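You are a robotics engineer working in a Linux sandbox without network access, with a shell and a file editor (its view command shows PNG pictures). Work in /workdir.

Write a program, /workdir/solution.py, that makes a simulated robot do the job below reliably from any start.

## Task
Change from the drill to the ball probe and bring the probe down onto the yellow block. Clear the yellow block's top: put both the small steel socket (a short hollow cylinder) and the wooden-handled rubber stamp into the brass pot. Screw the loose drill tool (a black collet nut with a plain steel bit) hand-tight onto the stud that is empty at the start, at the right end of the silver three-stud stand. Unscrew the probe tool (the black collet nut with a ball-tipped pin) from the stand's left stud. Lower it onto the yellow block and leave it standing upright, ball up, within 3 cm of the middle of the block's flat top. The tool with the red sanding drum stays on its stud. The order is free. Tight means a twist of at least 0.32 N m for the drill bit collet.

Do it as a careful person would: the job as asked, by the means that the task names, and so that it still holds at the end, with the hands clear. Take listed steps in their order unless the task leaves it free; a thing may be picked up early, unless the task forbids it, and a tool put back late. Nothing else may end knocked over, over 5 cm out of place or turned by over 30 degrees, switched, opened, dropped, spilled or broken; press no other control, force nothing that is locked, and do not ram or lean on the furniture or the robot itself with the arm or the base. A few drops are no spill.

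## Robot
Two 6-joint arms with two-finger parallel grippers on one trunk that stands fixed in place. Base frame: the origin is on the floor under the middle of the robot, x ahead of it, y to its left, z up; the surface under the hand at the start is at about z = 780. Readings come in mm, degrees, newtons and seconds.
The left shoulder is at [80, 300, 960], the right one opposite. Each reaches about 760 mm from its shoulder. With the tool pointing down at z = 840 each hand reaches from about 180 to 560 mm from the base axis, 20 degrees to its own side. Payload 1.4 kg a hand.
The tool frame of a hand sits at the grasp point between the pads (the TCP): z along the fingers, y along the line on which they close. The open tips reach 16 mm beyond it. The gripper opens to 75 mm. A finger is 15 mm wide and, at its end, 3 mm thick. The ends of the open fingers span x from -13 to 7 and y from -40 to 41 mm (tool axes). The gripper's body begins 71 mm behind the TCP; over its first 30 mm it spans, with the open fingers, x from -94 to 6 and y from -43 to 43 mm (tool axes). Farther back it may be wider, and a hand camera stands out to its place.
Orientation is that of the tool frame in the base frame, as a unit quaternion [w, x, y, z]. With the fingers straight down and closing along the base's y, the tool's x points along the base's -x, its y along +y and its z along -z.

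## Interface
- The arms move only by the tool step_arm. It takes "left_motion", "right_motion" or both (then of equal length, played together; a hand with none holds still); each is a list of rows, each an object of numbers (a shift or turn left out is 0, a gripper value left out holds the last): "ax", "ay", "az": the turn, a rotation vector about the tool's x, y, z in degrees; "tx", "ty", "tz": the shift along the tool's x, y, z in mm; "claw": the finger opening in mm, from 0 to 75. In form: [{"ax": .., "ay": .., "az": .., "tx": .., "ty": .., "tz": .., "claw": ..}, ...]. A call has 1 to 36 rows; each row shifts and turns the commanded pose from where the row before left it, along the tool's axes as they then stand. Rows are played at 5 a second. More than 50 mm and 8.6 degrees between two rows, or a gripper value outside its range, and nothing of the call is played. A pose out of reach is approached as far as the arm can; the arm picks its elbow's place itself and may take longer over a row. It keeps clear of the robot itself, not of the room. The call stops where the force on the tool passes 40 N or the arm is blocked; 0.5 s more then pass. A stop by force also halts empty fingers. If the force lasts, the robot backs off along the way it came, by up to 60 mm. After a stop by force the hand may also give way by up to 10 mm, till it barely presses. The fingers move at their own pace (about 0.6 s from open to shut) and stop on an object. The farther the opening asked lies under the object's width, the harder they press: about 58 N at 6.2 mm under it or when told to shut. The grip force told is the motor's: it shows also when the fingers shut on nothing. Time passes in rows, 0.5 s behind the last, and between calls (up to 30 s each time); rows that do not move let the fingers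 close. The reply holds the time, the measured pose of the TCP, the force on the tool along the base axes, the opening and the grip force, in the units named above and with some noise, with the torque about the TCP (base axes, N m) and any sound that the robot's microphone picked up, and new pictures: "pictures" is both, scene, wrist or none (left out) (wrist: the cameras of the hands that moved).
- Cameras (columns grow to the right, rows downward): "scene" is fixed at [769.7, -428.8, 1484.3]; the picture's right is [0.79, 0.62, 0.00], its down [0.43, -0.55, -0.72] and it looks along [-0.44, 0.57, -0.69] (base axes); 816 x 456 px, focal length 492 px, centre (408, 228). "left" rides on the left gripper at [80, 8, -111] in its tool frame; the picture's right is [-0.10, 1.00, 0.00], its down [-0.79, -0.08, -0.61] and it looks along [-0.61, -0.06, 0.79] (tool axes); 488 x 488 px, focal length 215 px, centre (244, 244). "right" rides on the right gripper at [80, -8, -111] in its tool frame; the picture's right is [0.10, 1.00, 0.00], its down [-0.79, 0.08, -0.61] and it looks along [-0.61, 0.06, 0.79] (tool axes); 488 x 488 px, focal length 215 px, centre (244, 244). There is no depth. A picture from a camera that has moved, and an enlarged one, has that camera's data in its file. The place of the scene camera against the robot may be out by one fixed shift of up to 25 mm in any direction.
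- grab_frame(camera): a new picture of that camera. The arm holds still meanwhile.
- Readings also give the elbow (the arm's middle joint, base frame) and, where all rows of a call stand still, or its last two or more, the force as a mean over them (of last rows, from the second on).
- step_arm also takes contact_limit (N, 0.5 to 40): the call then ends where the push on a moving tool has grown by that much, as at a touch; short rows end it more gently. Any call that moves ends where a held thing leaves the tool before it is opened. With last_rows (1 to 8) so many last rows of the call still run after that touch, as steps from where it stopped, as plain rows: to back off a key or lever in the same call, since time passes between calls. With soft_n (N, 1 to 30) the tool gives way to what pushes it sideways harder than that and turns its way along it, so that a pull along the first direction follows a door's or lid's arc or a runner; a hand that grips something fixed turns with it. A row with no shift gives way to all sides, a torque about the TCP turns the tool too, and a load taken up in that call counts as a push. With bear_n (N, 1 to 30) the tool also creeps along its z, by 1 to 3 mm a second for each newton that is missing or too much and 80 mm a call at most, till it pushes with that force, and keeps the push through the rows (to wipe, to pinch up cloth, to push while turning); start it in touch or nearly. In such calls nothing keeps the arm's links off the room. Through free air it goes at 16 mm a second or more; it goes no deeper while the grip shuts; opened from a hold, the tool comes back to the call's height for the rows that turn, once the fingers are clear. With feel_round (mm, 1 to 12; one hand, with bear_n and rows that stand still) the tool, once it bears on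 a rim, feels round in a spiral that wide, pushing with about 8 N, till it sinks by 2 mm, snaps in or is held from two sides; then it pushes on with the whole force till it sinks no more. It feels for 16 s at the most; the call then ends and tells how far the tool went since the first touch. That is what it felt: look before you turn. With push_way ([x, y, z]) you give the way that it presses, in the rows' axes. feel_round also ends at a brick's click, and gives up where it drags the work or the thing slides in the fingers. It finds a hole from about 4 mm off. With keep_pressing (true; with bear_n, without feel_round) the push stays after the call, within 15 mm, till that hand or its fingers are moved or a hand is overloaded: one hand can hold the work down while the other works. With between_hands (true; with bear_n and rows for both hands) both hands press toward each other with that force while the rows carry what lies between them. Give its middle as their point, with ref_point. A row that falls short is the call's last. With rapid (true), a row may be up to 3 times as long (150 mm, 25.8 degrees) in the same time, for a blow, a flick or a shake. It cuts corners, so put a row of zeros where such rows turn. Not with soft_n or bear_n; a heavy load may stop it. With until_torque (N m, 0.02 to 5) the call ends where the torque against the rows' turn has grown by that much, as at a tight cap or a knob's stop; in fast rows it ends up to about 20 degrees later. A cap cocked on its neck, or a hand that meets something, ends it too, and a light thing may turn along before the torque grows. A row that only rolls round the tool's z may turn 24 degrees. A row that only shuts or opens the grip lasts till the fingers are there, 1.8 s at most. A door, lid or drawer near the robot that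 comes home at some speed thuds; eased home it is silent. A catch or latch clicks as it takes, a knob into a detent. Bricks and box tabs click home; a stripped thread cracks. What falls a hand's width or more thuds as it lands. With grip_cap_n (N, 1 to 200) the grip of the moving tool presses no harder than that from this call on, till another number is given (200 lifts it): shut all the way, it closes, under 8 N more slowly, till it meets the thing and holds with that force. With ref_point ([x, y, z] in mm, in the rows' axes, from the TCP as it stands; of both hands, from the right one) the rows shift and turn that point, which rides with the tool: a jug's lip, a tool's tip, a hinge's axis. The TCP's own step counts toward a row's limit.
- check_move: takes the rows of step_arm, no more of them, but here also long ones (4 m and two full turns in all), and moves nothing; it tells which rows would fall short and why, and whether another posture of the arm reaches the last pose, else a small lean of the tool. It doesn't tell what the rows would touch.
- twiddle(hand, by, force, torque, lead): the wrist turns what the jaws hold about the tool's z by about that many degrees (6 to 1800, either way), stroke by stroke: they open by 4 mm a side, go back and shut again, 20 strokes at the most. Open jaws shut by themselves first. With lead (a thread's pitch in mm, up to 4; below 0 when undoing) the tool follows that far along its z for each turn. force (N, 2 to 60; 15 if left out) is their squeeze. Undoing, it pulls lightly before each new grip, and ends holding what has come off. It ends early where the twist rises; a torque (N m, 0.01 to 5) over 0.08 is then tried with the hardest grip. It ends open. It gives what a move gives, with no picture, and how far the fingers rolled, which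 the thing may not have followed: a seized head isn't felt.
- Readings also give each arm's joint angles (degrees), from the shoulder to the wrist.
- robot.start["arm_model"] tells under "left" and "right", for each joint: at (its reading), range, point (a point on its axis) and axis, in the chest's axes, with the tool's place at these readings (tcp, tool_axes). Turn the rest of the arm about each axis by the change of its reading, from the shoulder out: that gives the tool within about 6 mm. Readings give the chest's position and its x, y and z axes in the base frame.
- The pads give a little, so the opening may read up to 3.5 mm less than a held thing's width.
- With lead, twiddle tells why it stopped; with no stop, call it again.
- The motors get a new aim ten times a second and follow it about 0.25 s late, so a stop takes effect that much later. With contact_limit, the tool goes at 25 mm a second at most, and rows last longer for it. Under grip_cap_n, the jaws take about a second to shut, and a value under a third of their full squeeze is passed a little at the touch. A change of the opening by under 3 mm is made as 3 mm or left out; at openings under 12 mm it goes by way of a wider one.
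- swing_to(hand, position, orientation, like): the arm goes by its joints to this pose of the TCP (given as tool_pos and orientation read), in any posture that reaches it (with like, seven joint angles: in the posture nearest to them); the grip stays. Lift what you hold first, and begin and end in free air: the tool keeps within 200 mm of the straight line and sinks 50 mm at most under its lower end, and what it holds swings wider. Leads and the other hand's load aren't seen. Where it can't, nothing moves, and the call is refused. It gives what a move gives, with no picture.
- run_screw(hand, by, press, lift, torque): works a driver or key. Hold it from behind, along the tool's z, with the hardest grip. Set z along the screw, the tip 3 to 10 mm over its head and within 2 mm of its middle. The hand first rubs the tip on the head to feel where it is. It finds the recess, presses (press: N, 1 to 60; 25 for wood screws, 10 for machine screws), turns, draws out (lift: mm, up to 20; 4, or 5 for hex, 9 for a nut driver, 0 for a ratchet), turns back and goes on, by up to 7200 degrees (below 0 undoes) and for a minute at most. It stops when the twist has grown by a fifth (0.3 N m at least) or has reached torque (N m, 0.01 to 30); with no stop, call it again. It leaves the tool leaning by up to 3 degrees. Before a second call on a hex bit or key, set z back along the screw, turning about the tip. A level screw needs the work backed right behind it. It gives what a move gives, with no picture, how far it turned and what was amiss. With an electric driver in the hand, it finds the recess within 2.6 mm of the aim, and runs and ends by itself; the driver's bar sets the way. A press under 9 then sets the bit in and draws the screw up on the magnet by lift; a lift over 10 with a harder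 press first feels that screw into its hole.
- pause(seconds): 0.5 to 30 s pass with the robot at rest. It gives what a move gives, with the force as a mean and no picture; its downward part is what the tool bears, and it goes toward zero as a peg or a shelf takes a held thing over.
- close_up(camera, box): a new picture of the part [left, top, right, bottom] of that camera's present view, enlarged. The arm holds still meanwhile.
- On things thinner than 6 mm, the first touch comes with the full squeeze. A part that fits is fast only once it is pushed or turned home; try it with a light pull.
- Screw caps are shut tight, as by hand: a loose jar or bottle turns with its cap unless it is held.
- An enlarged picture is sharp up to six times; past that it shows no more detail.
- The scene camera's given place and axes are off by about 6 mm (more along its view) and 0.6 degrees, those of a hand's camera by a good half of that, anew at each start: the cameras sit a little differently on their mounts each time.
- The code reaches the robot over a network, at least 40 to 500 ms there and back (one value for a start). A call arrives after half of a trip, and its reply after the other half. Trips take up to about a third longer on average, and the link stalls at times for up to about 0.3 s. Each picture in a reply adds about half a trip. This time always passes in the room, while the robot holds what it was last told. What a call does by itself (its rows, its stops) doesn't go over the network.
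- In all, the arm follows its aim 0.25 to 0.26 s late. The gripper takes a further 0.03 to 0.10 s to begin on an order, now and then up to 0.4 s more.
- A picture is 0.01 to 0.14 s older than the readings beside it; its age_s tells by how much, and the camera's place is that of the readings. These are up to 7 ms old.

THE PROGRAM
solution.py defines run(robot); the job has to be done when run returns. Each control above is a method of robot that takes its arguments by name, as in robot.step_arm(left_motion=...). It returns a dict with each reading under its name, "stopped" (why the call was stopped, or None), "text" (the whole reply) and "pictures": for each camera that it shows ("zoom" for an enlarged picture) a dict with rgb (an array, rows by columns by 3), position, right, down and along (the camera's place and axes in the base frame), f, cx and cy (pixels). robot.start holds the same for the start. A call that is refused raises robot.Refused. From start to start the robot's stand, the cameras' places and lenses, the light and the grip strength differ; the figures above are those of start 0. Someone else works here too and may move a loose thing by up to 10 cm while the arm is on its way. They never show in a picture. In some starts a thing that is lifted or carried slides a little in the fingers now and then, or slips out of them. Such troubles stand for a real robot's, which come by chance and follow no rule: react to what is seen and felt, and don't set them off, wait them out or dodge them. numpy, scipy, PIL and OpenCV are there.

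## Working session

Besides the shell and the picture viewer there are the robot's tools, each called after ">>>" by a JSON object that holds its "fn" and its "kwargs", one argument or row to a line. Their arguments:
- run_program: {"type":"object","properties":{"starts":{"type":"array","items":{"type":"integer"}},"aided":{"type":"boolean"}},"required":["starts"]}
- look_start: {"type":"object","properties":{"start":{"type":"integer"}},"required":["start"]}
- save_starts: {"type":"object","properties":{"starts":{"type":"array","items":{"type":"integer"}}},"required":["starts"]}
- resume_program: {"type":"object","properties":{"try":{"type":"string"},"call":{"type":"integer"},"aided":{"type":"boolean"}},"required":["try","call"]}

Start 0 reads:
time_s: 0.0
left_tool_pos: [394.4, 299.8, 887.5]
left_orientation: [-0.005, 0.004, 1.0, 0.003]
left_contact_force: [0.4, 0.1, 0.1]
left_moment: [0.02, 0.0, 0.0]
left_grip_width: 75.0
left_grasp_force: 0.0
left_joint angles: [0.3, 26.6, 0.0, 92.9, 61.1, 90.4, -0.2]
left_elbow: [198.0, 299.0, 1196.0]
right_tool_pos: [394.7, -300.8, 884.7]
right_orientation: [-0.005, -0.003, 1.0, -0.004]
right_contact_force: [-0.2, -0.5, 0.0]
right_moment: [-0.01, 0.03, -0.01]
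right_grip_width: 75.0
right_grasp_force: 0.2
right_joint angles: [0.1, 26.9, 0.0, 93.2, 60.5, 90.4, -0.2]
right_elbow: [199.0, -300.0, 1195.9]
chest position: [0.1, 0.1, 959.8]
chest axes: [[1.0, 0.0, 0.0], [0.0, 1.0, 0.0], [0.0, 0.0, 1.0]]
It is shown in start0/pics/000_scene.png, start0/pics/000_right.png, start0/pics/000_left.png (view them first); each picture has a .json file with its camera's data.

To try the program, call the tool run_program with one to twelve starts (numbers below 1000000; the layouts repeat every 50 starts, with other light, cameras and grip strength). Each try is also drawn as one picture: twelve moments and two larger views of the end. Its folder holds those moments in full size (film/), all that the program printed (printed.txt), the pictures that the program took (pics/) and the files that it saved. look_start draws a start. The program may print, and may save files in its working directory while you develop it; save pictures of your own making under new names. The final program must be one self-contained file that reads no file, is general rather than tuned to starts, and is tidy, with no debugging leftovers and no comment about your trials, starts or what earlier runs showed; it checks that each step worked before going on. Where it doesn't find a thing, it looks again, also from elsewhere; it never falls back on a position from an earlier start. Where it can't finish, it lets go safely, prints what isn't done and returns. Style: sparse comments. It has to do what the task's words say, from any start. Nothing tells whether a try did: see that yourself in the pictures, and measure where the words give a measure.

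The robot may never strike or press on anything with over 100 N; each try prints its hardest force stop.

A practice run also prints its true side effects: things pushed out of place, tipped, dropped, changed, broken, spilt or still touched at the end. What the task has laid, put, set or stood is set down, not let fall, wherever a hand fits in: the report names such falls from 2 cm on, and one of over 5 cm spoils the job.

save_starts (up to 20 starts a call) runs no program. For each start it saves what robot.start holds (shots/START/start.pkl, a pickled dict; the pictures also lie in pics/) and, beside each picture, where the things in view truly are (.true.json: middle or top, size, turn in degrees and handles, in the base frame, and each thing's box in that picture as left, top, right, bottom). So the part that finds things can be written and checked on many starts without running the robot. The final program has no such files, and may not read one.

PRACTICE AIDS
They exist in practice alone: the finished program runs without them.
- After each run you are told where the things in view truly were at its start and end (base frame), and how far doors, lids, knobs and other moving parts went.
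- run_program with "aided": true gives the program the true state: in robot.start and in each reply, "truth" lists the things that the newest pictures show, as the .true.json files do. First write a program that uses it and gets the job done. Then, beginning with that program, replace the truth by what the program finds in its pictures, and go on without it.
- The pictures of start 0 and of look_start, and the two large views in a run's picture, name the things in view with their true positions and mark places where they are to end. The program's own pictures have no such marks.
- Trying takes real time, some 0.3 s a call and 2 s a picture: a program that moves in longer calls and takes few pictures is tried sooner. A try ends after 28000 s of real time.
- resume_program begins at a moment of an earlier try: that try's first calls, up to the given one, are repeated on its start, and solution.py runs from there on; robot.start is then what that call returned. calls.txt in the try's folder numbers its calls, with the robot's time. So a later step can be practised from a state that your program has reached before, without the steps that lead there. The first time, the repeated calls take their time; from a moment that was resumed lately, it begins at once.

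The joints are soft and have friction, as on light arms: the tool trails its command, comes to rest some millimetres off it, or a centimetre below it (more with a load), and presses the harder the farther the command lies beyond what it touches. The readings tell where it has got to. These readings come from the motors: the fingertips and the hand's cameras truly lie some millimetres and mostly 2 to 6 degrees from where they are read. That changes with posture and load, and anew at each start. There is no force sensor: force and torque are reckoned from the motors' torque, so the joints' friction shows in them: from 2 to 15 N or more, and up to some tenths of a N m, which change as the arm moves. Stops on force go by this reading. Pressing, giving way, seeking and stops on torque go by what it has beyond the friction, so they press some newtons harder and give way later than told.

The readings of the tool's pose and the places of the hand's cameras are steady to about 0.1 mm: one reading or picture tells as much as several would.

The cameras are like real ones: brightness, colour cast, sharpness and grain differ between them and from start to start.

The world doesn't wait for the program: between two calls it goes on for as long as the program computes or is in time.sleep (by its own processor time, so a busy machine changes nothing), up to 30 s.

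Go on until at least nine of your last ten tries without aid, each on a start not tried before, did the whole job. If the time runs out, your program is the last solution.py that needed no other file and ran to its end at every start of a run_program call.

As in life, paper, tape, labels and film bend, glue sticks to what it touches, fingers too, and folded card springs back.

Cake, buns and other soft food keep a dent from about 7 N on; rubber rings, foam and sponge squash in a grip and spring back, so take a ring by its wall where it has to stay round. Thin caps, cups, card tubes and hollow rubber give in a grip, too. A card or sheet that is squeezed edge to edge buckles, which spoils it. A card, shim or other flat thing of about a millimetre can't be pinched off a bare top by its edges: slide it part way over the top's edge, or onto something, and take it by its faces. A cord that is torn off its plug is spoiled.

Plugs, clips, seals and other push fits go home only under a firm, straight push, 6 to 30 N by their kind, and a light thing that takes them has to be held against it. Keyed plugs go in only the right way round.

```bash
cd /workdir; ls -laR . | head -50; cat start0/pics/*.json; nproc; free -g; python3 -c "import numpy, scipy, cv2, PIL; print(numpy.__version__, scipy.__version__, cv2.__version__, PIL.__version__)"
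```

```text
.:
total 16
drwxr-xr-x  4 agent agent 4096 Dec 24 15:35 .
drwxr-xr-x 22 root  root  4096 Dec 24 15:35 ..
drwxr-xr-x  2 agent agent 4096 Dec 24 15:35 pics
drwxr-xr-x  3 agent agent 4096 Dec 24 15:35 start0

./pics:
total 8
drwxr-xr-x 2 agent agent 4096 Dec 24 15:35 .
drwxr-xr-x 4 agent agent 4096 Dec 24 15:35 ..

./start0:
total 12
drwxr-xr-x 3 agent agent 4096 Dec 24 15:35 .
drwxr-xr-x 4 agent agent 4096 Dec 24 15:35 ..
drwxr-xr-x 2 agent agent 4096 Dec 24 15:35 pics

./start0/pics:
total 1292
drwxr-xr-x 2 agent agent   4096 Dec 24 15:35 .
drwxr-xr-x 3 agent agent   4096 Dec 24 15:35 ..
-rw-r--r-- 1 agent agent    196 Jan  1  1970 000_left.json
-rw-r--r-- 1 agent agent 403447 Jan  1  1970 000_left.png
-rw-r--r-- 1 agent agent    197 Jan  1  1970 000_right.json
-rw-r--r-- 1 agent agent 302406 Jan  1  1970 000_right.png
-rw-r--r-- 1 agent agent    195 Jan  1  1970 000_scene.json
-rw-r--r-- 1 agent agent 591872 Jan  1  1970 000_scene.png
{"position": [314.9, 307.6, 997.7], "right": [0.1048, 0.9945, 0.0076], "down": [0.7935, -0.0882, 0.6021], "along": [0.5995, -0.0571, -0.7983], "f": 214.9, "cx": 244.0, "cy": 244.0, "age_s": 0.051}{"position": [315.9, -308.5, 996.1], "right": [-0.1041, 0.9946, -0.0043], "down": [0.7928, 0.0856, 0.6035], "along": [0.6006, 0.0594, -0.7974], "f": 214.9, "cx": 244.0, "cy": 244.0, "age_s": 0.044}{"position": [769.7, -428.8, 1484.3], "right": [0.7865, 0.6176, 0.0], "down": [0.4285, -0.5456, -0.7202], "along": [-0.4448, 0.5664, -0.6937], "f": 492.3, "cx": 408.0, "cy": 228.0, "age_s": 0.09}2
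               total        used        free      shared  buff/cache   available
Mem:               3           0           3           0           0           3
Swap:              0           0           0
2.3.5 1.16.1 4.12.0 12.3.0
```

View /workdir/start0/pics/000_scene.png

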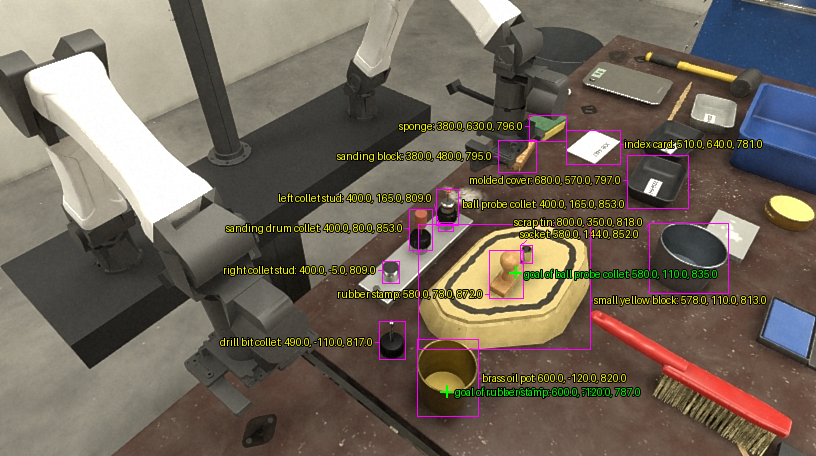

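View /workdir/start0/pics/000_right.png

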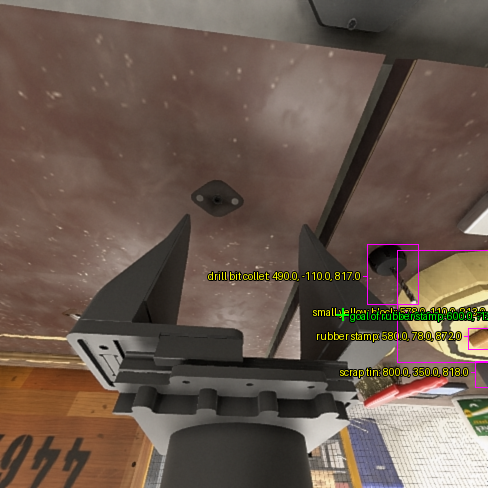

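View /workdir/start0/pics/000_left.png

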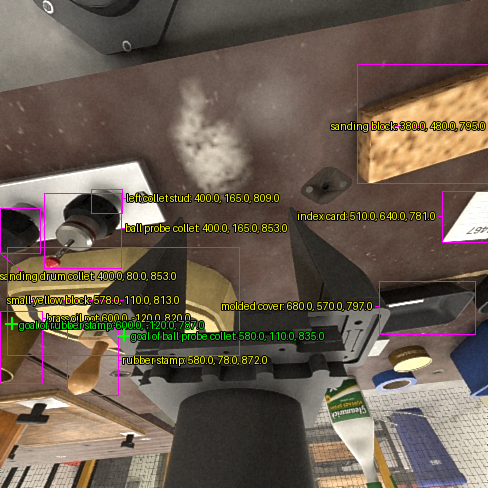

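>>> {"fn": "save_starts", "kwargs": {
  "starts": [0,1,2,3,4,5,6,7,8,9,10,11,12,13,14,15,16,17,18,19]
}}

```text
shots/0: start.pkl, pics/000_scene.true.json, pics/000_right.true.json, pics/000_left.true.json
shots/1: start.pkl, pics/000_scene.true.json, pics/000_right.true.json, pics/000_left.true.json
shots/2: start.pkl, pics/000_scene.true.json, pics/000_right.true.json, pics/000_left.true.json
shots/3: start.pkl, pics/000_scene.true.json, pics/000_right.true.json, pics/000_left.true.json
shots/4: start.pkl, pics/000_scene.true.json, pics/000_right.true.json, pics/000_left.true.json
shots/5: start.pkl, pics/000_scene.true.json, pics/000_right.true.json, pics/000_left.true.json
shots/6: start.pkl, pics/000_scene.true.json, pics/000_right.true.json, pics/000_left.true.json
shots/7: start.pkl, pics/000_scene.true.json, pics/000_right.true.json, pics/000_left.true.json
shots/8: start.pkl, pics/000_scene.true.json, pics/000_right.true.json, pics/000_left.true.json
shots/9: start.pkl, pics/000_scene.true.json, pics/000_right.true.json, pics/000_left.true.json
shots/10: start.pkl, pics/000_scene.true.json, pics/000_right.true.json, pics/000_left.true.json
shots/11: start.pkl, pics/000_scene.true.json, pics/000_right.true.json, pics/000_left.true.json
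shots/12: start.pkl, pics/000_scene.true.json, pics/000_right.true.json, pics/000_left.true.json
shots/13: start.pkl, pics/000_scene.true.json, pics/000_right.true.json, pics/000_left.true.json
shots/14: start.pkl, pics/000_scene.true.json, pics/000_right.true.json, pics/000_left.true.json
shots/15: start.pkl, pics/000_scene.true.json, pics/000_right.true.json, pics/000_left.true.json
shots/16: start.pkl, pics/000_scene.true.json, pics/000_right.true.json, pics/000_left.true.json
shots/17: start.pkl, pics/000_scene.true.json, pics/000_right.true.json, pics/000_left.true.json
shots/18: start.pkl, pics/000_scene.true.json, pics/000_right.true.json, pics/000_left.true.json
shots/19: start.pkl, pics/000_scene.true.json, pics/000_right.true.json, pics/000_left.true.json
```

>>> {"fn": "look_start", "kwargs": {
  "start": 1
}}

```text
time_s: 0.0
left_tool_pos: [393.8, 299.9, 888.3]
left_orientation: [-0.007, 0.002, 1.0, -0.002]
left_contact_force: [-0.2, 0.2, 0.4]
left_moment: [-0.02, -0.03, -0.01]
left_grip_width: 75.1
left_grasp_force: 0.1
left_joint angles: [0.0, 26.6, 0.0, 92.8, 61.3, 89.8, -0.3]
left_elbow: [198.1, 299.9, 1196.1]
right_tool_pos: [399.3, -300.4, 884.7]
right_orientation: [0.005, -0.001, 1.0, 0.003]
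right_contact_force: [0.4, 0.5, -0.2]
right_moment: [-0.02, 0.0, -0.01]
right_grip_width: 75.1
right_grasp_force: 0.0
right_joint angles: [-0.2, 26.8, 0.0, 93.2, 59.5, 89.7, -0.3]
right_elbow: [199.0, -300.0, 1196.2]
chest position: [-0.0, -0.1, 959.9]
chest axes: [[1.0, 0.0, 0.0], [0.0, 1.0, 0.0], [0.0, 0.0, 1.0]]
pictures: runs/002_start1/pics/000_scene.png, runs/002_start1/pics/000_right.png, runs/002_start1/pics/000_left.png
```

```bash
cd /workdir; ls shots/0 shots/0/pics; cat shots/0/pics/000_scene.true.json; echo; python3 -c "
import pickle
d=pickle.load(open('shots/0/start.pkl','rb'))
for k,v in d.items():
    if k=='pictures':
        for c,p in v.items(): print(c,{a:(b.shape if a=='rgb' else b) for a,b in p.items()})
    else: print(k,repr(v))
"
```

```text
shots/0:
pics
start.pkl

shots/0/pics:
000_left.json
000_left.png
000_left.true.json
000_right.json
000_right.png
000_right.true.json
000_scene.json
000_scene.png
000_scene.true.json
{"time_s": 0.0, "things": [{"name": "socket", "centre": [580.0, 144.0, 852.0], "size": [19.0, 18.0, 28.0], "yaw": -90.0, "tilt": 4, "foot_top_z": [838.0, 867.0], "box": [520, 245, 532, 263]}, {"name": "brass oil pot", "centre": [600.0, -120.0, 820.0], "size": [84.0, 82.0, 80.0], "yaw": -90.0, "tilt": 0, "foot_top_z": [780.0, 860.0], "box": [417, 339, 478, 416]}, {"name": "rubber stamp", "centre": [580.0, 78.0, 872.0], "size": [62.0, 32.0, 78.0], "yaw": -90.0, "tilt": 4, "foot_top_z": [831.0, 914.0], "handles": [[580.0, 76.0, 894.0]], "box": [489, 250, 523, 298]}, {"name": "right collet stud", "centre": [400.0, -5.0, 809.0], "size": [30.0, 30.0, 26.0], "yaw": -90.0, "tilt": 0, "foot_top_z": [796.0, 822.0], "box": [382, 261, 399, 283]}, {"name": "left collet stud", "centre": [400.0, 165.0, 809.0], "size": [30.0, 30.0, 26.0], "yaw":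 -90.0, "tilt": 0, "foot_top_z": [796.0, 822.0], "box": [438, 222, 453, 231]}, {"name": "ball probe collet", "centre": [400.0, 165.0, 853.0], "size": [42.0, 42.0, 74.0], "yaw": -90.0, "tilt": 0, "foot_top_z": [816.0, 890.0], "box": [436, 189, 458, 225]}, {"name": "yellow block top", "top": [580.0, 110.0, 835.0], "size": [80.0, 100.0], "yaw": 0.0}, {"name": "sanding block", "centre": [380.0, 480.0, 795.0], "size": [110.0, 62.0, 30.0], "yaw": -80.0, "tilt": 0, "foot_top_z": [780.0, 810.0], "box": [498, 140, 536, 172]}, {"name": "sanding drum collet", "centre": [400.0, 80.0, 853.0], "size": [42.0, 42.0, 74.0], "yaw": -90.0, "tilt": 0, "foot_top_z": [816.0, 890.0], "box": [409, 209, 432, 250]}, {"name": "drill bit collet", "centre": [490.0, -110.0, 817.0], "size": [42.0, 42.0, 74.0], "yaw": -90.0, "tilt": 0, "foot_top_z": [780.0, 854.0], "box": [379, 321, 405, 359]}, {"name": "small yellow block", "centre": [578.0, 110.0, 813.0], "size": [228.0, 317.0, 66.0], "yaw": 0.0, "tilt": 0, "foot_top_z": [780.0, 846.0], "box": [418, 224, 590, 349]}, {"name": "sponge", "centre": [380.0, 630.0, 796.0], "corners": [[416.0, 670.0, 783.0], [357.0, 679.0, 783.0], [344.0, 590.0, 797.0], [403.0, 581.0, 783.0]], "top_z": 812.0, "box": [529, 115, 566, 141]}, {"name": "index card", "centre": [510.0, 640.0, 781.0], "size": [127.0, 76.0, 2.0], "yaw": -95.0, "tilt": 0, "foot_top_z": [780.0, 782.0], "box": [566, 130, 620, 164]}, {"name": "molded cover", "centre": [680.0, 570.0, 797.0], "size": [150.0, 100.0, 34.0], "yaw": -86.0, "tilt": 0, "foot_top_z": [780.0, 814.0], "box": [627, 155, 688, 208]}, {"name": "scrap tin", "centre": [800.0, 350.0, 818.0], "size": [110.0, 107.0, 75.0], "yaw": -90.0, "tilt": 0, "foot_top_z": [780.0, 855.0], "box": [649, 223, 728, 293]}]}
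stopped None
text 'time_s: 0.0\nleft_tool_pos: [394.4, 299.8, 887.5]\nleft_orientation: [-0.005, 0.004, 1.0, 0.003]\nleft_contact_force: [0.4, 0.1, 0.1]\nleft_moment: [0.02, 0.0, 0.0]\nleft_grip_width: 75.0\nleft_grasp_force: 0.0\nleft_joint angles: [0.3, 26.6, 0.0, 92.9, 61.1, 90.4, -0.2]\nleft_elbow: [198.0, 299.0, 1196.0]\nright_tool_pos: [394.7, -300.8, 884.7]\nright_orientation: [-0.005, -0.003, 1.0, -0.004]\nright_contact_force: [-0.2, -0.5, 0.0]\nright_moment: [-0.01, 0.03, -0.01]\nright_grip_width: 75.0\nright_grasp_force: 0.2\nright_joint angles: [0.1, 26.9, 0.0, 93.2, 60.5, 90.4, -0.2]\nright_elbow: [199.0, -300.0, 1195.9]\nchest position: [0.1, 0.1, 959.8]\nchest axes: [[1.0, 0.0, 0.0], [0.0, 1.0, 0.0], [0.0, 0.0, 1.0]]'
time_s 0.0
left_tool_pos [394.4, 299.8, 887.5]
left_orientation [-0.005, 0.004, 1.0, 0.003]
left_contact_force [0.4, 0.1, 0.1]
left_moment [0.02, 0.0, 0.0]
left_grip_width 75.0
left_grasp_force 0.0
left_joint angles [0.3, 26.6, 0.0, 92.9, 61.1, 90.4, -0.2]
left_elbow [198.0, 299.0, 1196.0]
right_tool_pos [394.7, -300.8, 884.7]
right_orientation [-0.005, -0.003, 1.0, -0.004]
right_contact_force [-0.2, -0.5, 0.0]
right_moment [-0.01, 0.03, -0.01]
right_grip_width 75.0
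right_grasp_force 0.2
right_joint angles [0.1, 26.9, 0.0, 93.2, 60.5, 90.4, -0.2]
right_elbow [199.0, -300.0, 1195.9]
chest position [0.1, 0.1, 959.8]
chest axes [[1.0, 0.0, 0.0], [0.0, 1.0, 0.0], [0.0, 0.0, 1.0]]
scene {'position': array([ 769.7, -428.8, 1484.3]), 'right': array([0.7865, 0.6176, 0.    ]), 'down': array([ 0.4285, -0.5456, -0.7202]), 'along': array([-0.4448,  0.5664, -0.6937]), 'f': 492.3, 'cx': 408.0, 'cy': 228.0, 'age_s': 0.09, 'rgb': (456, 816, 3)}
right {'position': array([ 315.9, -308.5,  996.1]), 'right': array([-0.1041,  0.9946, -0.0043]), 'down': array([0.7928, 0.0856, 0.6035]), 'along': array([ 0.6006,  0.0594, -0.7974]), 'f': 214.9, 'cx': 244.0, 'cy': 244.0, 'age_s': 0.044, 'rgb': (488, 488, 3)}
left {'position': array([314.9, 307.6, 997.7]), 'right': array([0.1048, 0.9945, 0.0076]), 'down': array([ 0.7935, -0.0882,  0.6021]), 'along': array([ 0.5995, -0.0571, -0.7983]), 'f': 214.9, 'cx': 244.0, 'cy': 244.0, 'age_s': 0.051, 'rgb': (488, 488, 3)}
arm_model {'left': {'at': [0.3, 26.63, 0.0, 92.91, 61.09, 90.44, -0.21], 'range': [[-148.0, 173.0], [-88.0, 118.0], [0.0, 0.0], [2.0, 175.0], [-88.0, 88.0], [2.0, 178.0], [-118.0, 118.0]], 'point': [[60.0, 300.0, -40.9], [80.0, 299.9, 0.0], [80.0, 299.9, 0.0], [198.3, 299.2, 236.0], [441.1, 298.0, 167.4], [479.7, 297.8, 93.0], [439.8, 298.3, 58.1]], 'axis': [[0.0, 0.0, -1.0], [0.0052, 1.0, 0.0], [0.0, 0.0, 0.0], [0.0052, 1.0, 0.0], [0.0052, 1.0, 0.0], [0.9999, -0.0052, -0.0111], [0.011, -0.0078, 0.9999]], 'slides': [False, False, False, False, False, False, False], 'tcp': [394.4, 299.7, -72.4], 'tool_axes': [[-0.9999, 0.0088, 0.0111], [0.0089, 0.9999, 0.0077], [-0.011, 0.0078, -0.9999]]}, 'right': {'at': [0.08, 26.86, 0.0, 93.25, 60.45, 90.38, -0.22], 'range': [[-148.0, 173.0], [-88.0, 118.0], [0.0, 0.0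], [2.0, 175.0], [-88.0, 88.0], [2.0, 178.0], [-118.0, 118.0]], 'point': [[60.0, -300.0, -40.9], [80.0, -299.9, 0.0], [80.0, -299.9, 0.0], [199.3, -299.8, 235.5], [441.3, -299.5, 164.5], [480.1, -299.4, 90.1], [440.2, -299.7, 55.2]], 'axis': [[0.0, 0.0, 1.0], [-0.0014, 1.0, 0.0], [0.0, 0.0, 0.0], [-0.0014, 1.0, 0.0], [-0.0014, 1.0, 0.0], [-1.0, -0.0014, 0.0098], [-0.0098, -0.0066, -0.9999]], 'slides': [False, False, False, False, False, False, False], 'tcp': [395.0, -300.8, -75.3], 'tool_axes': [[-0.9999, -0.0052, 0.0099], [-0.0052, 1.0, -0.0066], [-0.0098, -0.0066, -0.9999]]}}
```

View /workdir/runs/002_start1/pics/000_scene.png

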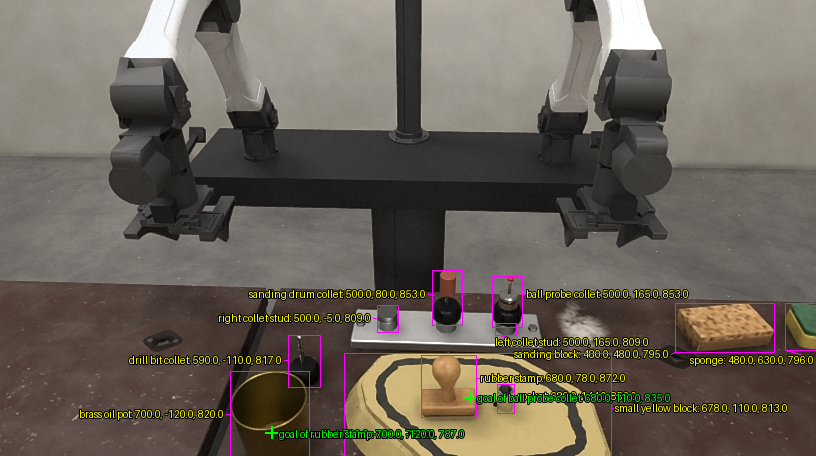

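```bash
cd /workdir; cat > summ.py <<'E'
import pickle, json, sys, glob, numpy as np
for s in sorted(int(p.split('/')[1]) for p in glob.glob('shots/*')):
    d=pickle.load(open(f'shots/{s}/start.pkl','rb'))
    T={}
    for c in ['scene','left','right']:
        for t in json.load(open(f'shots/{s}/pics/000_{c}.true.json'))['things']: T.setdefault(t['name'],t)
    p=d['pictures']['scene']
    def c(n):
        t=T.get(n)
        if not t: return None
        return [int(x) for x in (t.get('centre') or t.get('top'))]+[t.get('yaw')]
    print(s,'cam',p['position'],p['f'],p['rgb'].shape[:2],d['pictures']['left']['f'],d['pictures']['left']['rgb'].shape[:2],d['left_tool_pos'],d['chest position'])
    print('    ',*[f'{n.split()[0]}={c(n)}' for n in ['socket','rubber stamp','brass oil pot','right collet stud','ball probe collet','drill bit collet','yellow block top']])
E
python3 summ.py
python3 - <<'E'
from PIL import Image
import pickle
for k in range(2):
    W=Image.new('RGB',(816*2,456*5))
    for i in range(10):
        s=k*10+i
        d=pickle.load(open(f'/workdir/shots/{s}/start.pkl','rb'))
        W.paste(Image.fromarray(d['pictures']['scene']['rgb']).resize((816,456)),((i%2)*816,(i//2)*456))
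    W.save(f'/workdir/pics/m{k}.jpg',quality=88)
E
```

```text
0 cam [ 769.7 -428.8 1484.3] 492.3 (456, 816) 214.9 (488, 488) [394.4, 299.8, 887.5] [0.1, 0.1, 959.8]
     socket=[580, 144, 852, -90.0] rubber=[580, 78, 872, -90.0] brass=[600, -120, 820, -90.0] right=[400, -5, 809, -90.0] ball=[400, 165, 853, -90.0] drill=[490, -110, 817, -90.0] yellow=[580, 110, 835, 0.0]
1 cam [1156.9   52.6 1366.4] 580.6 (456, 816) 214.9 (488, 488) [393.8, 299.9, 888.3] [-0.0, -0.1, 959.9]
     socket=[680, 144, 852, -90.0] rubber=[680, 78, 872, -90.0] brass=[700, -120, 820, -90.0] right=[500, -5, 809, -90.0] ball=[500, 165, 853, -90.0] drill=[590, -110, 817, -90.0] yellow=[680, 110, 835, 0.0]
2 cam [ 982.8 -737.3 1658. ] 626.4 (456, 816) 214.9 (488, 488) [397.6, 299.8, 885.1] [-0.0, -0.2, 959.9]
     socket=[630, 94, 852, -90.0] rubber=[630, 28, 872, -90.0] brass=[650, -170, 820, -90.0] right=[450, -55, 809, -90.0] ball=[450, 115, 853, -90.0] drill=[540, -160, 817, -90.0] yellow=[630, 60, 835, 0.0]
3 cam [ 940.9 -315.6 1460.5] 503.3 (456, 816) 214.9 (488, 488) [397.6, 300.0, 885.5] [-0.1, 0.0, 959.9]
     socket=[630, 194, 852, -90.0] rubber=[630, 128, 872, -90.0] brass=[650, -70, 820, -90.0] right=[450, 45, 809, -90.0] ball=[450, 215, 853, -90.0] drill=[540, -60, 817, -90.0] yellow=[630, 160, 835, 0.0]
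4 cam [ 831.5  504.1 1394.5] 626.4 (456, 816) 214.9 (488, 488) [396.7, 301.2, 885.4] [0.0, 0.1, 960.0]
     socket=[630, 144, 852, -90.0] rubber=[630, 78, 872, -90.0] brass=[650, -120, 820, -90.0] right=[450, -5, 809, -90.0] ball=[450, 165, 853, -90.0] drill=[540, -110, 817, -90.0] yellow=[630, 110, 835, 0.0]
5 cam [ 786.7 -387.  1505.8] 480.4 (456, 816) 214.9 (488, 488) [397.4, 300.3, 885.4] [-0.0, -0.2, 960.0]
     socket=[580, 144, 852, -90.0] rubber=[580, 78, 872, -90.0] brass=[600, -120, 820, -90.0] right=[400, -5, 809, -90.0] ball=[400, 165, 853, -90.0] drill=[490, -110, 817, -90.0] yellow=[580, 110, 835, 0.0]
6 cam [ 657.5  610.1 1417.7] 626.4 (456, 816) 214.9 (488, 488) [394.6, 299.3, 886.4] [0.0, -0.1, 959.9]
     socket=[680, 144, 852, -90.0] rubber=[680, 78, 872, -90.0] brass=[700, -120, 820, -90.0] right=[500, -5, 809, -90.0] ball=[500, 165, 853, -90.0] drill=[590, -110, 817, -90.0] yellow=[680, 110, 835, 0.0]
7 cam [1069.7  175.8 1427.7] 610.3 (456, 816) 214.9 (488, 488) [398.2, 303.0, 885.2] [0.2, 0.1, 959.9]
     socket=[630, 94, 852, -90.0] rubber=[630, 28, 872, -90.0] brass=[650, -170, 820, -90.0] right=[450, -55, 809, -90.0] ball=[450, 115, 853, -90.0] drill=[540, -160, 817, -90.0] yellow=[630, 60, 835, 0.0]
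8 cam [ 382.4 -558.5 1492.9] 626.4 (456, 816) 214.9 (488, 488) [397.8, 299.8, 890.7] [0.1, 0.2, 960.0]
     socket=[630, 194, 852, -90.0] rubber=[630, 128, 872, -90.0] brass=[650, -70, 820, -90.0] right=[450, 45, 809, -90.0] ball=[450, 215, 853, -90.0] drill=[540, -60, 817, -90.0] yellow=[630, 160, 835, 0.0]
9 cam [1093.5  -35.8 1371.2] 561.0 (456, 816) 214.9 (488, 488) [396.8, 297.9, 885.5] [-0.0, -0.1, 960.0]
     socket=[630, 144, 852, -90.0] rubber=[630, 78, 872, -90.0] brass=[650, -120, 820, -90.0] right=[450, -5, 809, -90.0] ball=[450, 165, 853, -90.0] drill=[540, -110, 817, -90.0] yellow=[630, 110, 835, 0.0]
10 cam [ 122.1 -571.  1896.1] 626.4 (456, 816) 214.9 (488, 488) [398.2, 299.4, 885.5] [-0.1, -0.1, 960.0]
     socket=[580, 144, 852, -90.0] rubber=[580, 78, 872, -90.0] brass=[600, -120, 820, -90.0] right=[400, -5, 809, -90.0] ball=[400, 165, 853, -90.0] drill=[490, -110, 817, -90.0] yellow=[580, 110, 835, 0.0]
11 cam [ 810.5  543.3 1423.4] 626.4 (456, 816) 214.9 (488, 488) [398.7, 299.5, 884.6] [0.1, -0.1, 960.0]
     socket=[680, 144, 852, -90.0] rubber=[680, 78, 872, -90.0] brass=[700, -120, 820, -90.0] right=[500, -5, 809, -90.0] ball=[500, 165, 853, -90.0] drill=[590, -110, 817, -90.0] yellow=[680, 110, 835, 0.0]
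12 cam [ 333.5  470.9 1605.5] 626.4 (456, 816) 214.9 (488, 488) [397.2, 302.7, 885.7] [-0.1, -0.1, 960.0]
     socket=[630, 94, 852, -90.0] rubber=[630, 28, 872, -90.0] brass=[650, -170, 820, -90.0] right=[450, -55, 809, -90.0] ball=[450, 115, 853, -90.0] drill=[540, -160, 817, -90.0] yellow=[630, 60, 835, 0.0]
13 cam [1331.4 -372.7 1531.4] 626.4 (456, 816) 214.9 (488, 488) [398.0, 303.3, 886.1] [-0.0, 0.1, 960.0]
     socket=[630, 194, 852, -90.0] rubber=[630, 128, 872, -90.0] brass=[650, -70, 820, -90.0] right=[450, 45, 809, -90.0] ball=[450, 215, 853, -90.0] drill=[540, -60, 817, -90.0] yellow=[630, 160, 835, 0.0]
14 cam [1202.6 -387.2 1694. ] 626.4 (456, 816) 214.9 (488, 488) [396.6, 300.7, 886.1] [0.1, -0.1, 959.9]
     socket=[630, 144, 852, -90.0] rubber=[630, 78, 872, -90.0] brass=[650, -120, 820, -90.0] right=[450, -5, 809, -90.0] ball=[450, 165, 853, -90.0] drill=[540, -110, 817, -90.0] yellow=[630, 110, 835, 0.0]
15 cam [ 972.6  106.4 1460.9] 548.0 (456, 816) 214.9 (488, 488) [397.2, 299.4, 886.2] [0.0, 0.0, 959.9]
     socket=[580, 144, 852, -90.0] rubber=[580, 78, 872, -90.0] brass=[600, -120, 820, -90.0] right=[400, -5, 809, -90.0] ball=[400, 165, 853, -90.0] drill=[490, -110, 817, -90.0] yellow=[580, 110, 835, 0.0]
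16 cam [ 195.8  354.4 1599.4] 626.4 (456, 816) 214.9 (488, 488) [397.9, 300.8, 885.4] [-0.0, -0.2, 960.0]
     socket=[680, 144, 852, -90.0] rubber=[680, 78, 872, -90.0] brass=[700, -120, 820, -90.0] right=[500, -5, 809, -90.0] ball=[500, 165, 853, -90.0] drill=[590, -110, 817, -90.0] yellow=[680, 110, 835, 0.0]
17 cam [ 340.9 -478.4 1601. ] 626.4 (456, 816) 214.9 (488, 488) [397.4, 300.3, 885.5] [0.0, -0.1, 960.2]
     socket=[630, 94, 852, -90.0] rubber=[630, 28, 872, -90.0] brass=[650, -170, 820, -90.0] right=[450, -55, 809, -90.0] ball=[450, 115, 853, -90.0] drill=[540, -160, 817, -90.0] yellow=[630, 60, 835, 0.0]
18 cam [ 840.2  501.8 1387.5] 614.9 (456, 816) 214.9 (488, 488) [392.8, 298.0, 890.3] [0.1, -0.1, 960.0]
     socket=[630, 194, 852, -90.0] rubber=[630, 128, 872, -90.0] brass=[650, -70, 820, -90.0] right=[450, 45, 809, -90.0] ball=[450, 215, 853, -90.0] drill=[540, -60, 817, -90.0] yellow=[630, 160, 835, 0.0]
19 cam [ 834.8 -591.1 1840.5] 626.4 (456, 816) 214.9 (488, 488) [397.5, 303.0, 885.6] [0.2, -0.1, 960.2]
     socket=[630, 144, 852, -90.0] rubber=[630, 78, 872, -90.0] brass=[650, -120, 820, -90.0] right=[450, -5, 809, -90.0] ball=[450, 165, 853, -90.0] drill=[540, -110, 817, -90.0] yellow=[630, 110, 835, 0.0]
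```

View /workdir/pics/m0.jpg

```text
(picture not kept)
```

View /workdir/pics/m1.jpg

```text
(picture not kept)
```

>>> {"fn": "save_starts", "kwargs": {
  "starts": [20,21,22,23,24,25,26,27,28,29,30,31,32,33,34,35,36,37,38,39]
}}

```text
shots/20: start.pkl, pics/000_scene.true.json, pics/000_right.true.json, pics/000_left.true.json
shots/21: start.pkl, pics/000_scene.true.json, pics/000_right.true.json, pics/000_left.true.json
shots/22: start.pkl, pics/000_scene.true.json, pics/000_right.true.json, pics/000_left.true.json
shots/23: start.pkl, pics/000_scene.true.json, pics/000_right.true.json, pics/000_left.true.json
shots/24: start.pkl, pics/000_scene.true.json, pics/000_right.true.json, pics/000_left.true.json
shots/25: start.pkl, pics/000_scene.true.json, pics/000_right.true.json, pics/000_left.true.json
shots/26: start.pkl, pics/000_scene.true.json, pics/000_right.true.json, pics/000_left.true.json
shots/27: start.pkl, pics/000_scene.true.json, pics/000_right.true.json, pics/000_left.true.json
shots/28: start.pkl, pics/000_scene.true.json, pics/000_right.true.json, pics/000_left.true.json
shots/29: start.pkl, pics/000_scene.true.json, pics/000_right.true.json, pics/000_left.true.json
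shots/30: start.pkl, pics/000_scene.true.json, pics/000_right.true.json, pics/000_left.true.json
shots/31: start.pkl, pics/000_scene.true.json, pics/000_right.true.json, pics/000_left.true.json
shots/32: start.pkl, pics/000_scene.true.json, pics/000_right.true.json, pics/000_left.true.json
shots/33: start.pkl, pics/000_scene.true.json, pics/000_right.true.json, pics/000_left.true.json
shots/34: start.pkl, pics/000_scene.true.json, pics/000_right.true.json, pics/000_left.true.json
shots/35: start.pkl, pics/000_scene.true.json, pics/000_right.true.json, pics/000_left.true.json
shots/36: start.pkl, pics/000_scene.true.json, pics/000_right.true.json, pics/000_left.true.json
shots/37: start.pkl, pics/000_scene.true.json, pics/000_right.true.json, pics/000_left.true.json
shots/38: start.pkl, pics/000_scene.true.json, pics/000_right.true.json, pics/000_left.true.json
shots/39: start.pkl, pics/000_scene.true.json, pics/000_right.true.json, pics/000_left.true.json
```

```bash
cd /workdir; python3 summ.py | tail -40 | cut -c1-260; cat shots/1/pics/000_left.true.json; python3 - <<'E'
from PIL import Image
import pickle
W=Image.new('RGB',(488*4,488*2))
for i,s in enumerate([0,1,2,3]):
    d=pickle.load(open(f'/workdir/shots/{s}/start.pkl','rb'))
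    W.paste(Image.fromarray(d['pictures']['left']['rgb']),(i*488,0))
    W.paste(Image.fromarray(d['pictures']['right']['rgb']),(i*488,488))
W.save('/workdir/pics/w.jpg',quality=90)
E
```

```text
20 cam [ 740.4  280.4 1598.5] 605.0 (456, 816) 214.9 (488, 488) [398.1, 299.4, 886.0] [-0.1, 0.1, 960.2]
     socket=[580, 144, 852, -90.0] rubber=[580, 78, 872, -90.0] brass=[600, -120, 820, -90.0] right=[400, -5, 809, -90.0] ball=[400, 165, 853, -90.0] drill=[490, -110, 817, -90.0] yellow=[580, 110, 835, 0.0]
21 cam [ 759.6  513.  1490.1] 626.4 (456, 816) 214.9 (488, 488) [397.9, 298.7, 885.9] [-0.2, -0.1, 960.0]
     socket=[680, 144, 852, -90.0] rubber=[680, 78, 872, -90.0] brass=[700, -120, 820, -90.0] right=[500, -5, 809, -90.0] ball=[500, 165, 853, -90.0] drill=[590, -110, 817, -90.0] yellow=[680, 110, 835, 0.0]
22 cam [1107.2   52.3 1398.9] 588.1 (456, 816) 214.9 (488, 488) [394.1, 300.1, 891.0] [-0.0, 0.1, 960.1]
     socket=[630, 94, 852, -90.0] rubber=[630, 28, 872, -90.0] brass=[650, -170, 820, -90.0] right=[450, -55, 809, -90.0] ball=[450, 115, 853, -90.0] drill=[540, -160, 817, -90.0] yellow=[630, 60, 835, 0.0]
23 cam [ 860.2 -367.5 1506.3] 508.9 (456, 816) 214.9 (488, 488) [396.2, 297.5, 885.9] [0.1, 0.1, 959.9]
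     socket=[630, 194, 852, -90.0] rubber=[630, 128, 872, -90.0] brass=[650, -70, 820, -90.0] right=[450, 45, 809, -90.0] ball=[450, 215, 853, -90.0] drill=[540, -60, 817, -90.0] yellow=[630, 160, 835, 0.0]
24 cam [ 888.7 -401.9 1451.1] 491.9 (456, 816) 214.9 (488, 488) [398.4, 299.2, 884.4] [0.2, 0.1, 959.9]
     socket=[630, 144, 852, -90.0] rubber=[630, 78, 872, -90.0] brass=[650, -120, 820, -90.0] right=[450, -5, 809, -90.0] ball=[450, 165, 853, -90.0] drill=[540, -110, 817, -90.0] yellow=[630, 110, 835, 0.0]
25 cam [  95.2 -348.2 1588.7] 626.4 (456, 816) 214.9 (488, 488) [397.3, 300.4, 885.0] [0.1, -0.1, 960.0]
     socket=[580, 144, 852, -90.0] rubber=[580, 78, 872, -90.0] brass=[600, -120, 820, -90.0] right=[400, -5, 809, -90.0] ball=[400, 165, 853, -90.0] drill=[490, -110, 817, -90.0] yellow=[580, 110, 835, 0.0]
26 cam [ 402.4 -500.5 1561.1] 626.4 (456, 816) 214.9 (488, 488) [396.8, 299.7, 884.9] [0.2, -0.1, 959.9]
     socket=[680, 144, 852, -90.0] rubber=[680, 78, 872, -90.0] brass=[700, -120, 820, -90.0] right=[500, -5, 809, -90.0] ball=[500, 165, 853, -90.0] drill=[590, -110, 817, -90.0] yellow=[680, 110, 835, 0.0]
27 cam [ 607.6  479.4 1587.4] 626.4 (456, 816) 214.9 (488, 488) [397.5, 299.9, 884.0] [-0.0, 0.2, 960.2]
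     socket=[630, 94, 852, -90.0] rubber=[630, 28, 872, -90.0] brass=[650, -170, 820, -90.0] right=[450, -55, 809, -90.0] ball=[450, 115, 853, -90.0] drill=[540, -160, 817, -90.0] yellow=[630, 60, 835, 0.0]
28 cam [ 837.1 -258.6 1583.1] 477.0 (456, 816) 214.9 (488, 488) [396.5, 300.0, 885.6] [-0.0, -0.0, 959.8]
     socket=[630, 194, 852, -90.0] rubber=[630, 128, 872, -90.0] brass=[650, -70, 820, -90.0] right=[450, 45, 809, -90.0] ball=[450, 215, 853, -90.0] drill=[540, -60, 817, -90.0] yellow=[630, 160, 835, 0.0]
29 cam [ 922.2  337.6 1469. ] 613.8 (456, 816) 214.9 (488, 488) [394.0, 301.6, 891.8] [0.0, -0.1, 959.9]
     socket=[630, 144, 852, -90.0] rubber=[630, 78, 872, -90.0] brass=[650, -120, 820, -90.0] right=[450, -5, 809, -90.0] ball=[450, 165, 853, -90.0] drill=[540, -110, 817, -90.0] yellow=[630, 110, 835, 0.0]
30 cam [ 857.4 -211.9 1548.5] 455.7 (456, 816) 214.9 (488, 488) [397.8, 300.7, 885.3] [-0.0, 0.0, 960.1]
     socket=[580, 144, 852, -90.0] rubber=[580, 78, 872, -90.0] brass=[600, -120, 820, -90.0] right=[400, -5, 809, -90.0] ball=[400, 165, 853, -90.0] drill=[490, -110, 817, -90.0] yellow=[580, 110, 835, 0.0]
31 cam [ 364.9 -431.4 1608.8] 626.4 (456, 816) 214.9 (488, 488) [394.3, 300.0, 892.0] [0.2, 0.1, 959.9]
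     socket=[680, 144, 852, -90.0] rubber=[680, 78, 872, -90.0] brass=[700, -120, 820, -90.0] right=[500, -5, 809, -90.0] ball=[500, 165, 853, -90.0] drill=[590, -110, 817, -90.0] yellow=[680, 110, 835, 0.0]
32 cam [ 153.4 -365.4 1618.5] 626.4 (456, 816) 214.9 (488, 488) [395.5, 303.2, 887.5] [0.1, -0.1, 960.1]
     socket=[630, 94, 852, -90.0] rubber=[630, 28, 872, -90.0] brass=[650, -170, 820, -90.0] right=[450, -55, 809, -90.0] ball=[450, 115, 853, -90.0] drill=[540, -160, 817, -90.0] yellow=[630, 60, 835, 0.0]
33 cam [ 776.3 -482.9 1469.1] 537.5 (456, 816) 214.9 (488, 488) [396.7, 302.8, 885.2] [-0.1, 0.0, 960.0]
     socket=[630, 194, 852, -90.0] rubber=[630, 128, 872, -90.0] brass=[650, -70, 820, -90.0] right=[450, 45, 809, -90.0] ball=[450, 215, 853, -90.0] drill=[540, -60, 817, -90.0] yellow=[630, 160, 835, 0.0]
34 cam [ 628.4  404.  1602.2] 626.4 (456, 816) 214.9 (488, 488) [392.8, 299.6, 891.4] [-0.1, -0.2, 959.9]
     socket=[630, 144, 852, -90.0] rubber=[630, 78, 872, -90.0] brass=[650, -120, 820, -90.0] right=[450, -5, 809, -90.0] ball=[450, 165, 853, -90.0] drill=[540, -110, 817, -90.0] yellow=[630, 110, 835, 0.0]
35 cam [ 796.4 -554.3 1420.1] 527.8 (456, 816) 214.9 (488, 488) [397.0, 298.8, 885.5] [-0.0, -0.0, 960.0]
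     socket=[680, 144, 852, -90.0] rubber=[680, 78, 872, -90.0] brass=[700, -120, 820, -90.0] right=[500, -5, 809, -90.0] ball=[500, 165, 853, -90.0] drill=[590, -110, 817, -90.0] yellow=[680, 110, 835, 0.0]
36 cam [ 212.5  426.8 1604. ] 614.8 (456, 816) 214.9 (488, 488) [397.8, 303.2, 886.5] [0.0, -0.0, 960.1]
     socket=[630, 94, 852, -90.0] rubber=[630, 28, 872, -90.0] brass=[650, -170, 820, -90.0] right=[450, -55, 809, -90.0] ball=[450, 115, 853, -90.0] drill=[540, -160, 817, -90.0] yellow=[630, 60, 835, 0.0]
37 cam [ 747.4 -445.9 1520.2] 529.8 (456, 816) 214.9 (488, 488) [396.9, 301.5, 885.7] [-0.1, 0.0, 960.0]
     socket=[630, 194, 852, -90.0] rubber=[630, 128, 872, -90.0] brass=[650, -70, 820, -90.0] right=[450, 45, 809, -90.0] ball=[450, 215, 853, -90.0] drill=[540, -60, 817, -90.0] yellow=None
38 cam [ 838.9 -459.4 1438.8] 503.1 (456, 816) 214.9 (488, 488) [393.5, 297.7, 888.8] [-0.1, 0.0, 960.0]
     socket=[630, 144, 852, -90.0] rubber=[630, 78, 872, -90.0] brass=[650, -120, 820, -90.0] right=[450, -5, 809, -90.0] ball=[450, 165, 853, -90.0] drill=[540, -110, 817, -90.0] yellow=[630, 110, 835, 0.0]
39 cam [ 440.1 -518.  1534.3] 626.4 (456, 816) 214.9 (488, 488) [398.5, 299.8, 884.9] [0.1, 0.0, 960.0]
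     socket=[630, 194, 852, -90.0] rubber=[630, 128, 872, -90.0] brass=[650, -70, 820, -90.0] right=[450, 45, 809, -90.0] ball=[450, 215, 853, -90.0] drill=[540, -60, 817, -90.0] yellow=[630, 160, 835, 0.0]
{"time_s": 0.0, "things": [{"name": "socket", "centre": [680.0, 144.0, 852.0], "size": [19.0, 18.0, 28.0], "yaw": -90.0, "tilt": 4, "foot_top_z": [838.0, 867.0]}, {"name": "brass oil pot", "centre": [700.0, -120.0, 820.0], "size": [84.0, 82.0, 80.0], "yaw": -90.0, "tilt": 0, "foot_top_z": [780.0, 860.0], "box": [0, 326, 63, 386]}, {"name": "rubber stamp", "centre": [680.0, 78.0, 872.0], "size": [62.0, 32.0, 78.0], "yaw": -90.0, "tilt": 4, "foot_top_z": [831.0, 914.0], "handles": [[680.0, 76.0, 894.0]], "box": [94, 352, 126, 410]}, {"name": "right collet stud", "centre": [500.0, -5.0, 809.0], "size": [30.0, 30.0, 26.0], "yaw": -90.0, "tilt": 0, "foot_top_z": [796.0, 822.0], "box": [0, 260, 34, 290]}, {"name": "left collet stud", "centre": [500.0, 165.0, 809.0], "size": [30.0, 30.0, 26.0], "yaw": -90.0, "tilt": 0, "foot_top_z": [796.0, 822.0], "box": [131, 255, 154, 266]}, {"name": "ball probe collet", "centre": [500.0, 165.0, 853.0], "size": [42.0, 42.0, 74.0], "yaw": -90.0, "tilt": 0, "foot_top_z": [816.0, 890.0], "box": [114, 263, 147, 298]}, {"name": "yellow block top", "top": [680.0, 110.0, 835.0], "size": [80.0, 100.0], "yaw": 0.0}, {"name": "sanding block", "centre": [480.0, 480.0, 795.0], "size": [110.0, 62.0, 30.0], "yaw": -80.0, "tilt": 0, "foot_top_z": [780.0, 810.0], "box": [347, 203, 471, 271]}, {"name": "sanding drum collet", "centre": [500.0, 80.0, 853.0], "size": [42.0, 42.0, 74.0], "yaw": -90.0, "tilt": 0, "foot_top_z": [816.0, 890.0], "box": [15, 266, 91, 339]}, {"name": "drill bit collet", "centre": [590.0, -110.0, 817.0], "size": [42.0, 42.0, 74.0],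 "yaw": -90.0, "tilt": 0, "foot_top_z": [780.0, 854.0], "box": [0, 293, 22, 317]}, {"name": "small yellow block", "centre": [678.0, 110.0, 813.0], "size": [228.0, 317.0, 66.0], "yaw": 0.0, "tilt": 0, "foot_top_z": [780.0, 846.0], "box": [50, 289, 239, 358]}, {"name": "sponge", "centre": [480.0, 630.0, 796.0], "corners": [[516.0, 670.0, 783.0], [457.0, 679.0, 783.0], [444.0, 590.0, 797.0], [503.0, 581.0, 783.0]], "top_z": 812.0, "box": [468, 223, 488, 261]}, {"name": "index card", "centre": [610.0, 640.0, 781.0], "size": [127.0, 76.0, 2.0], "yaw": -95.0, "tilt": 0, "foot_top_z": [780.0, 782.0], "box": [414, 277, 488, 309]}]}
```

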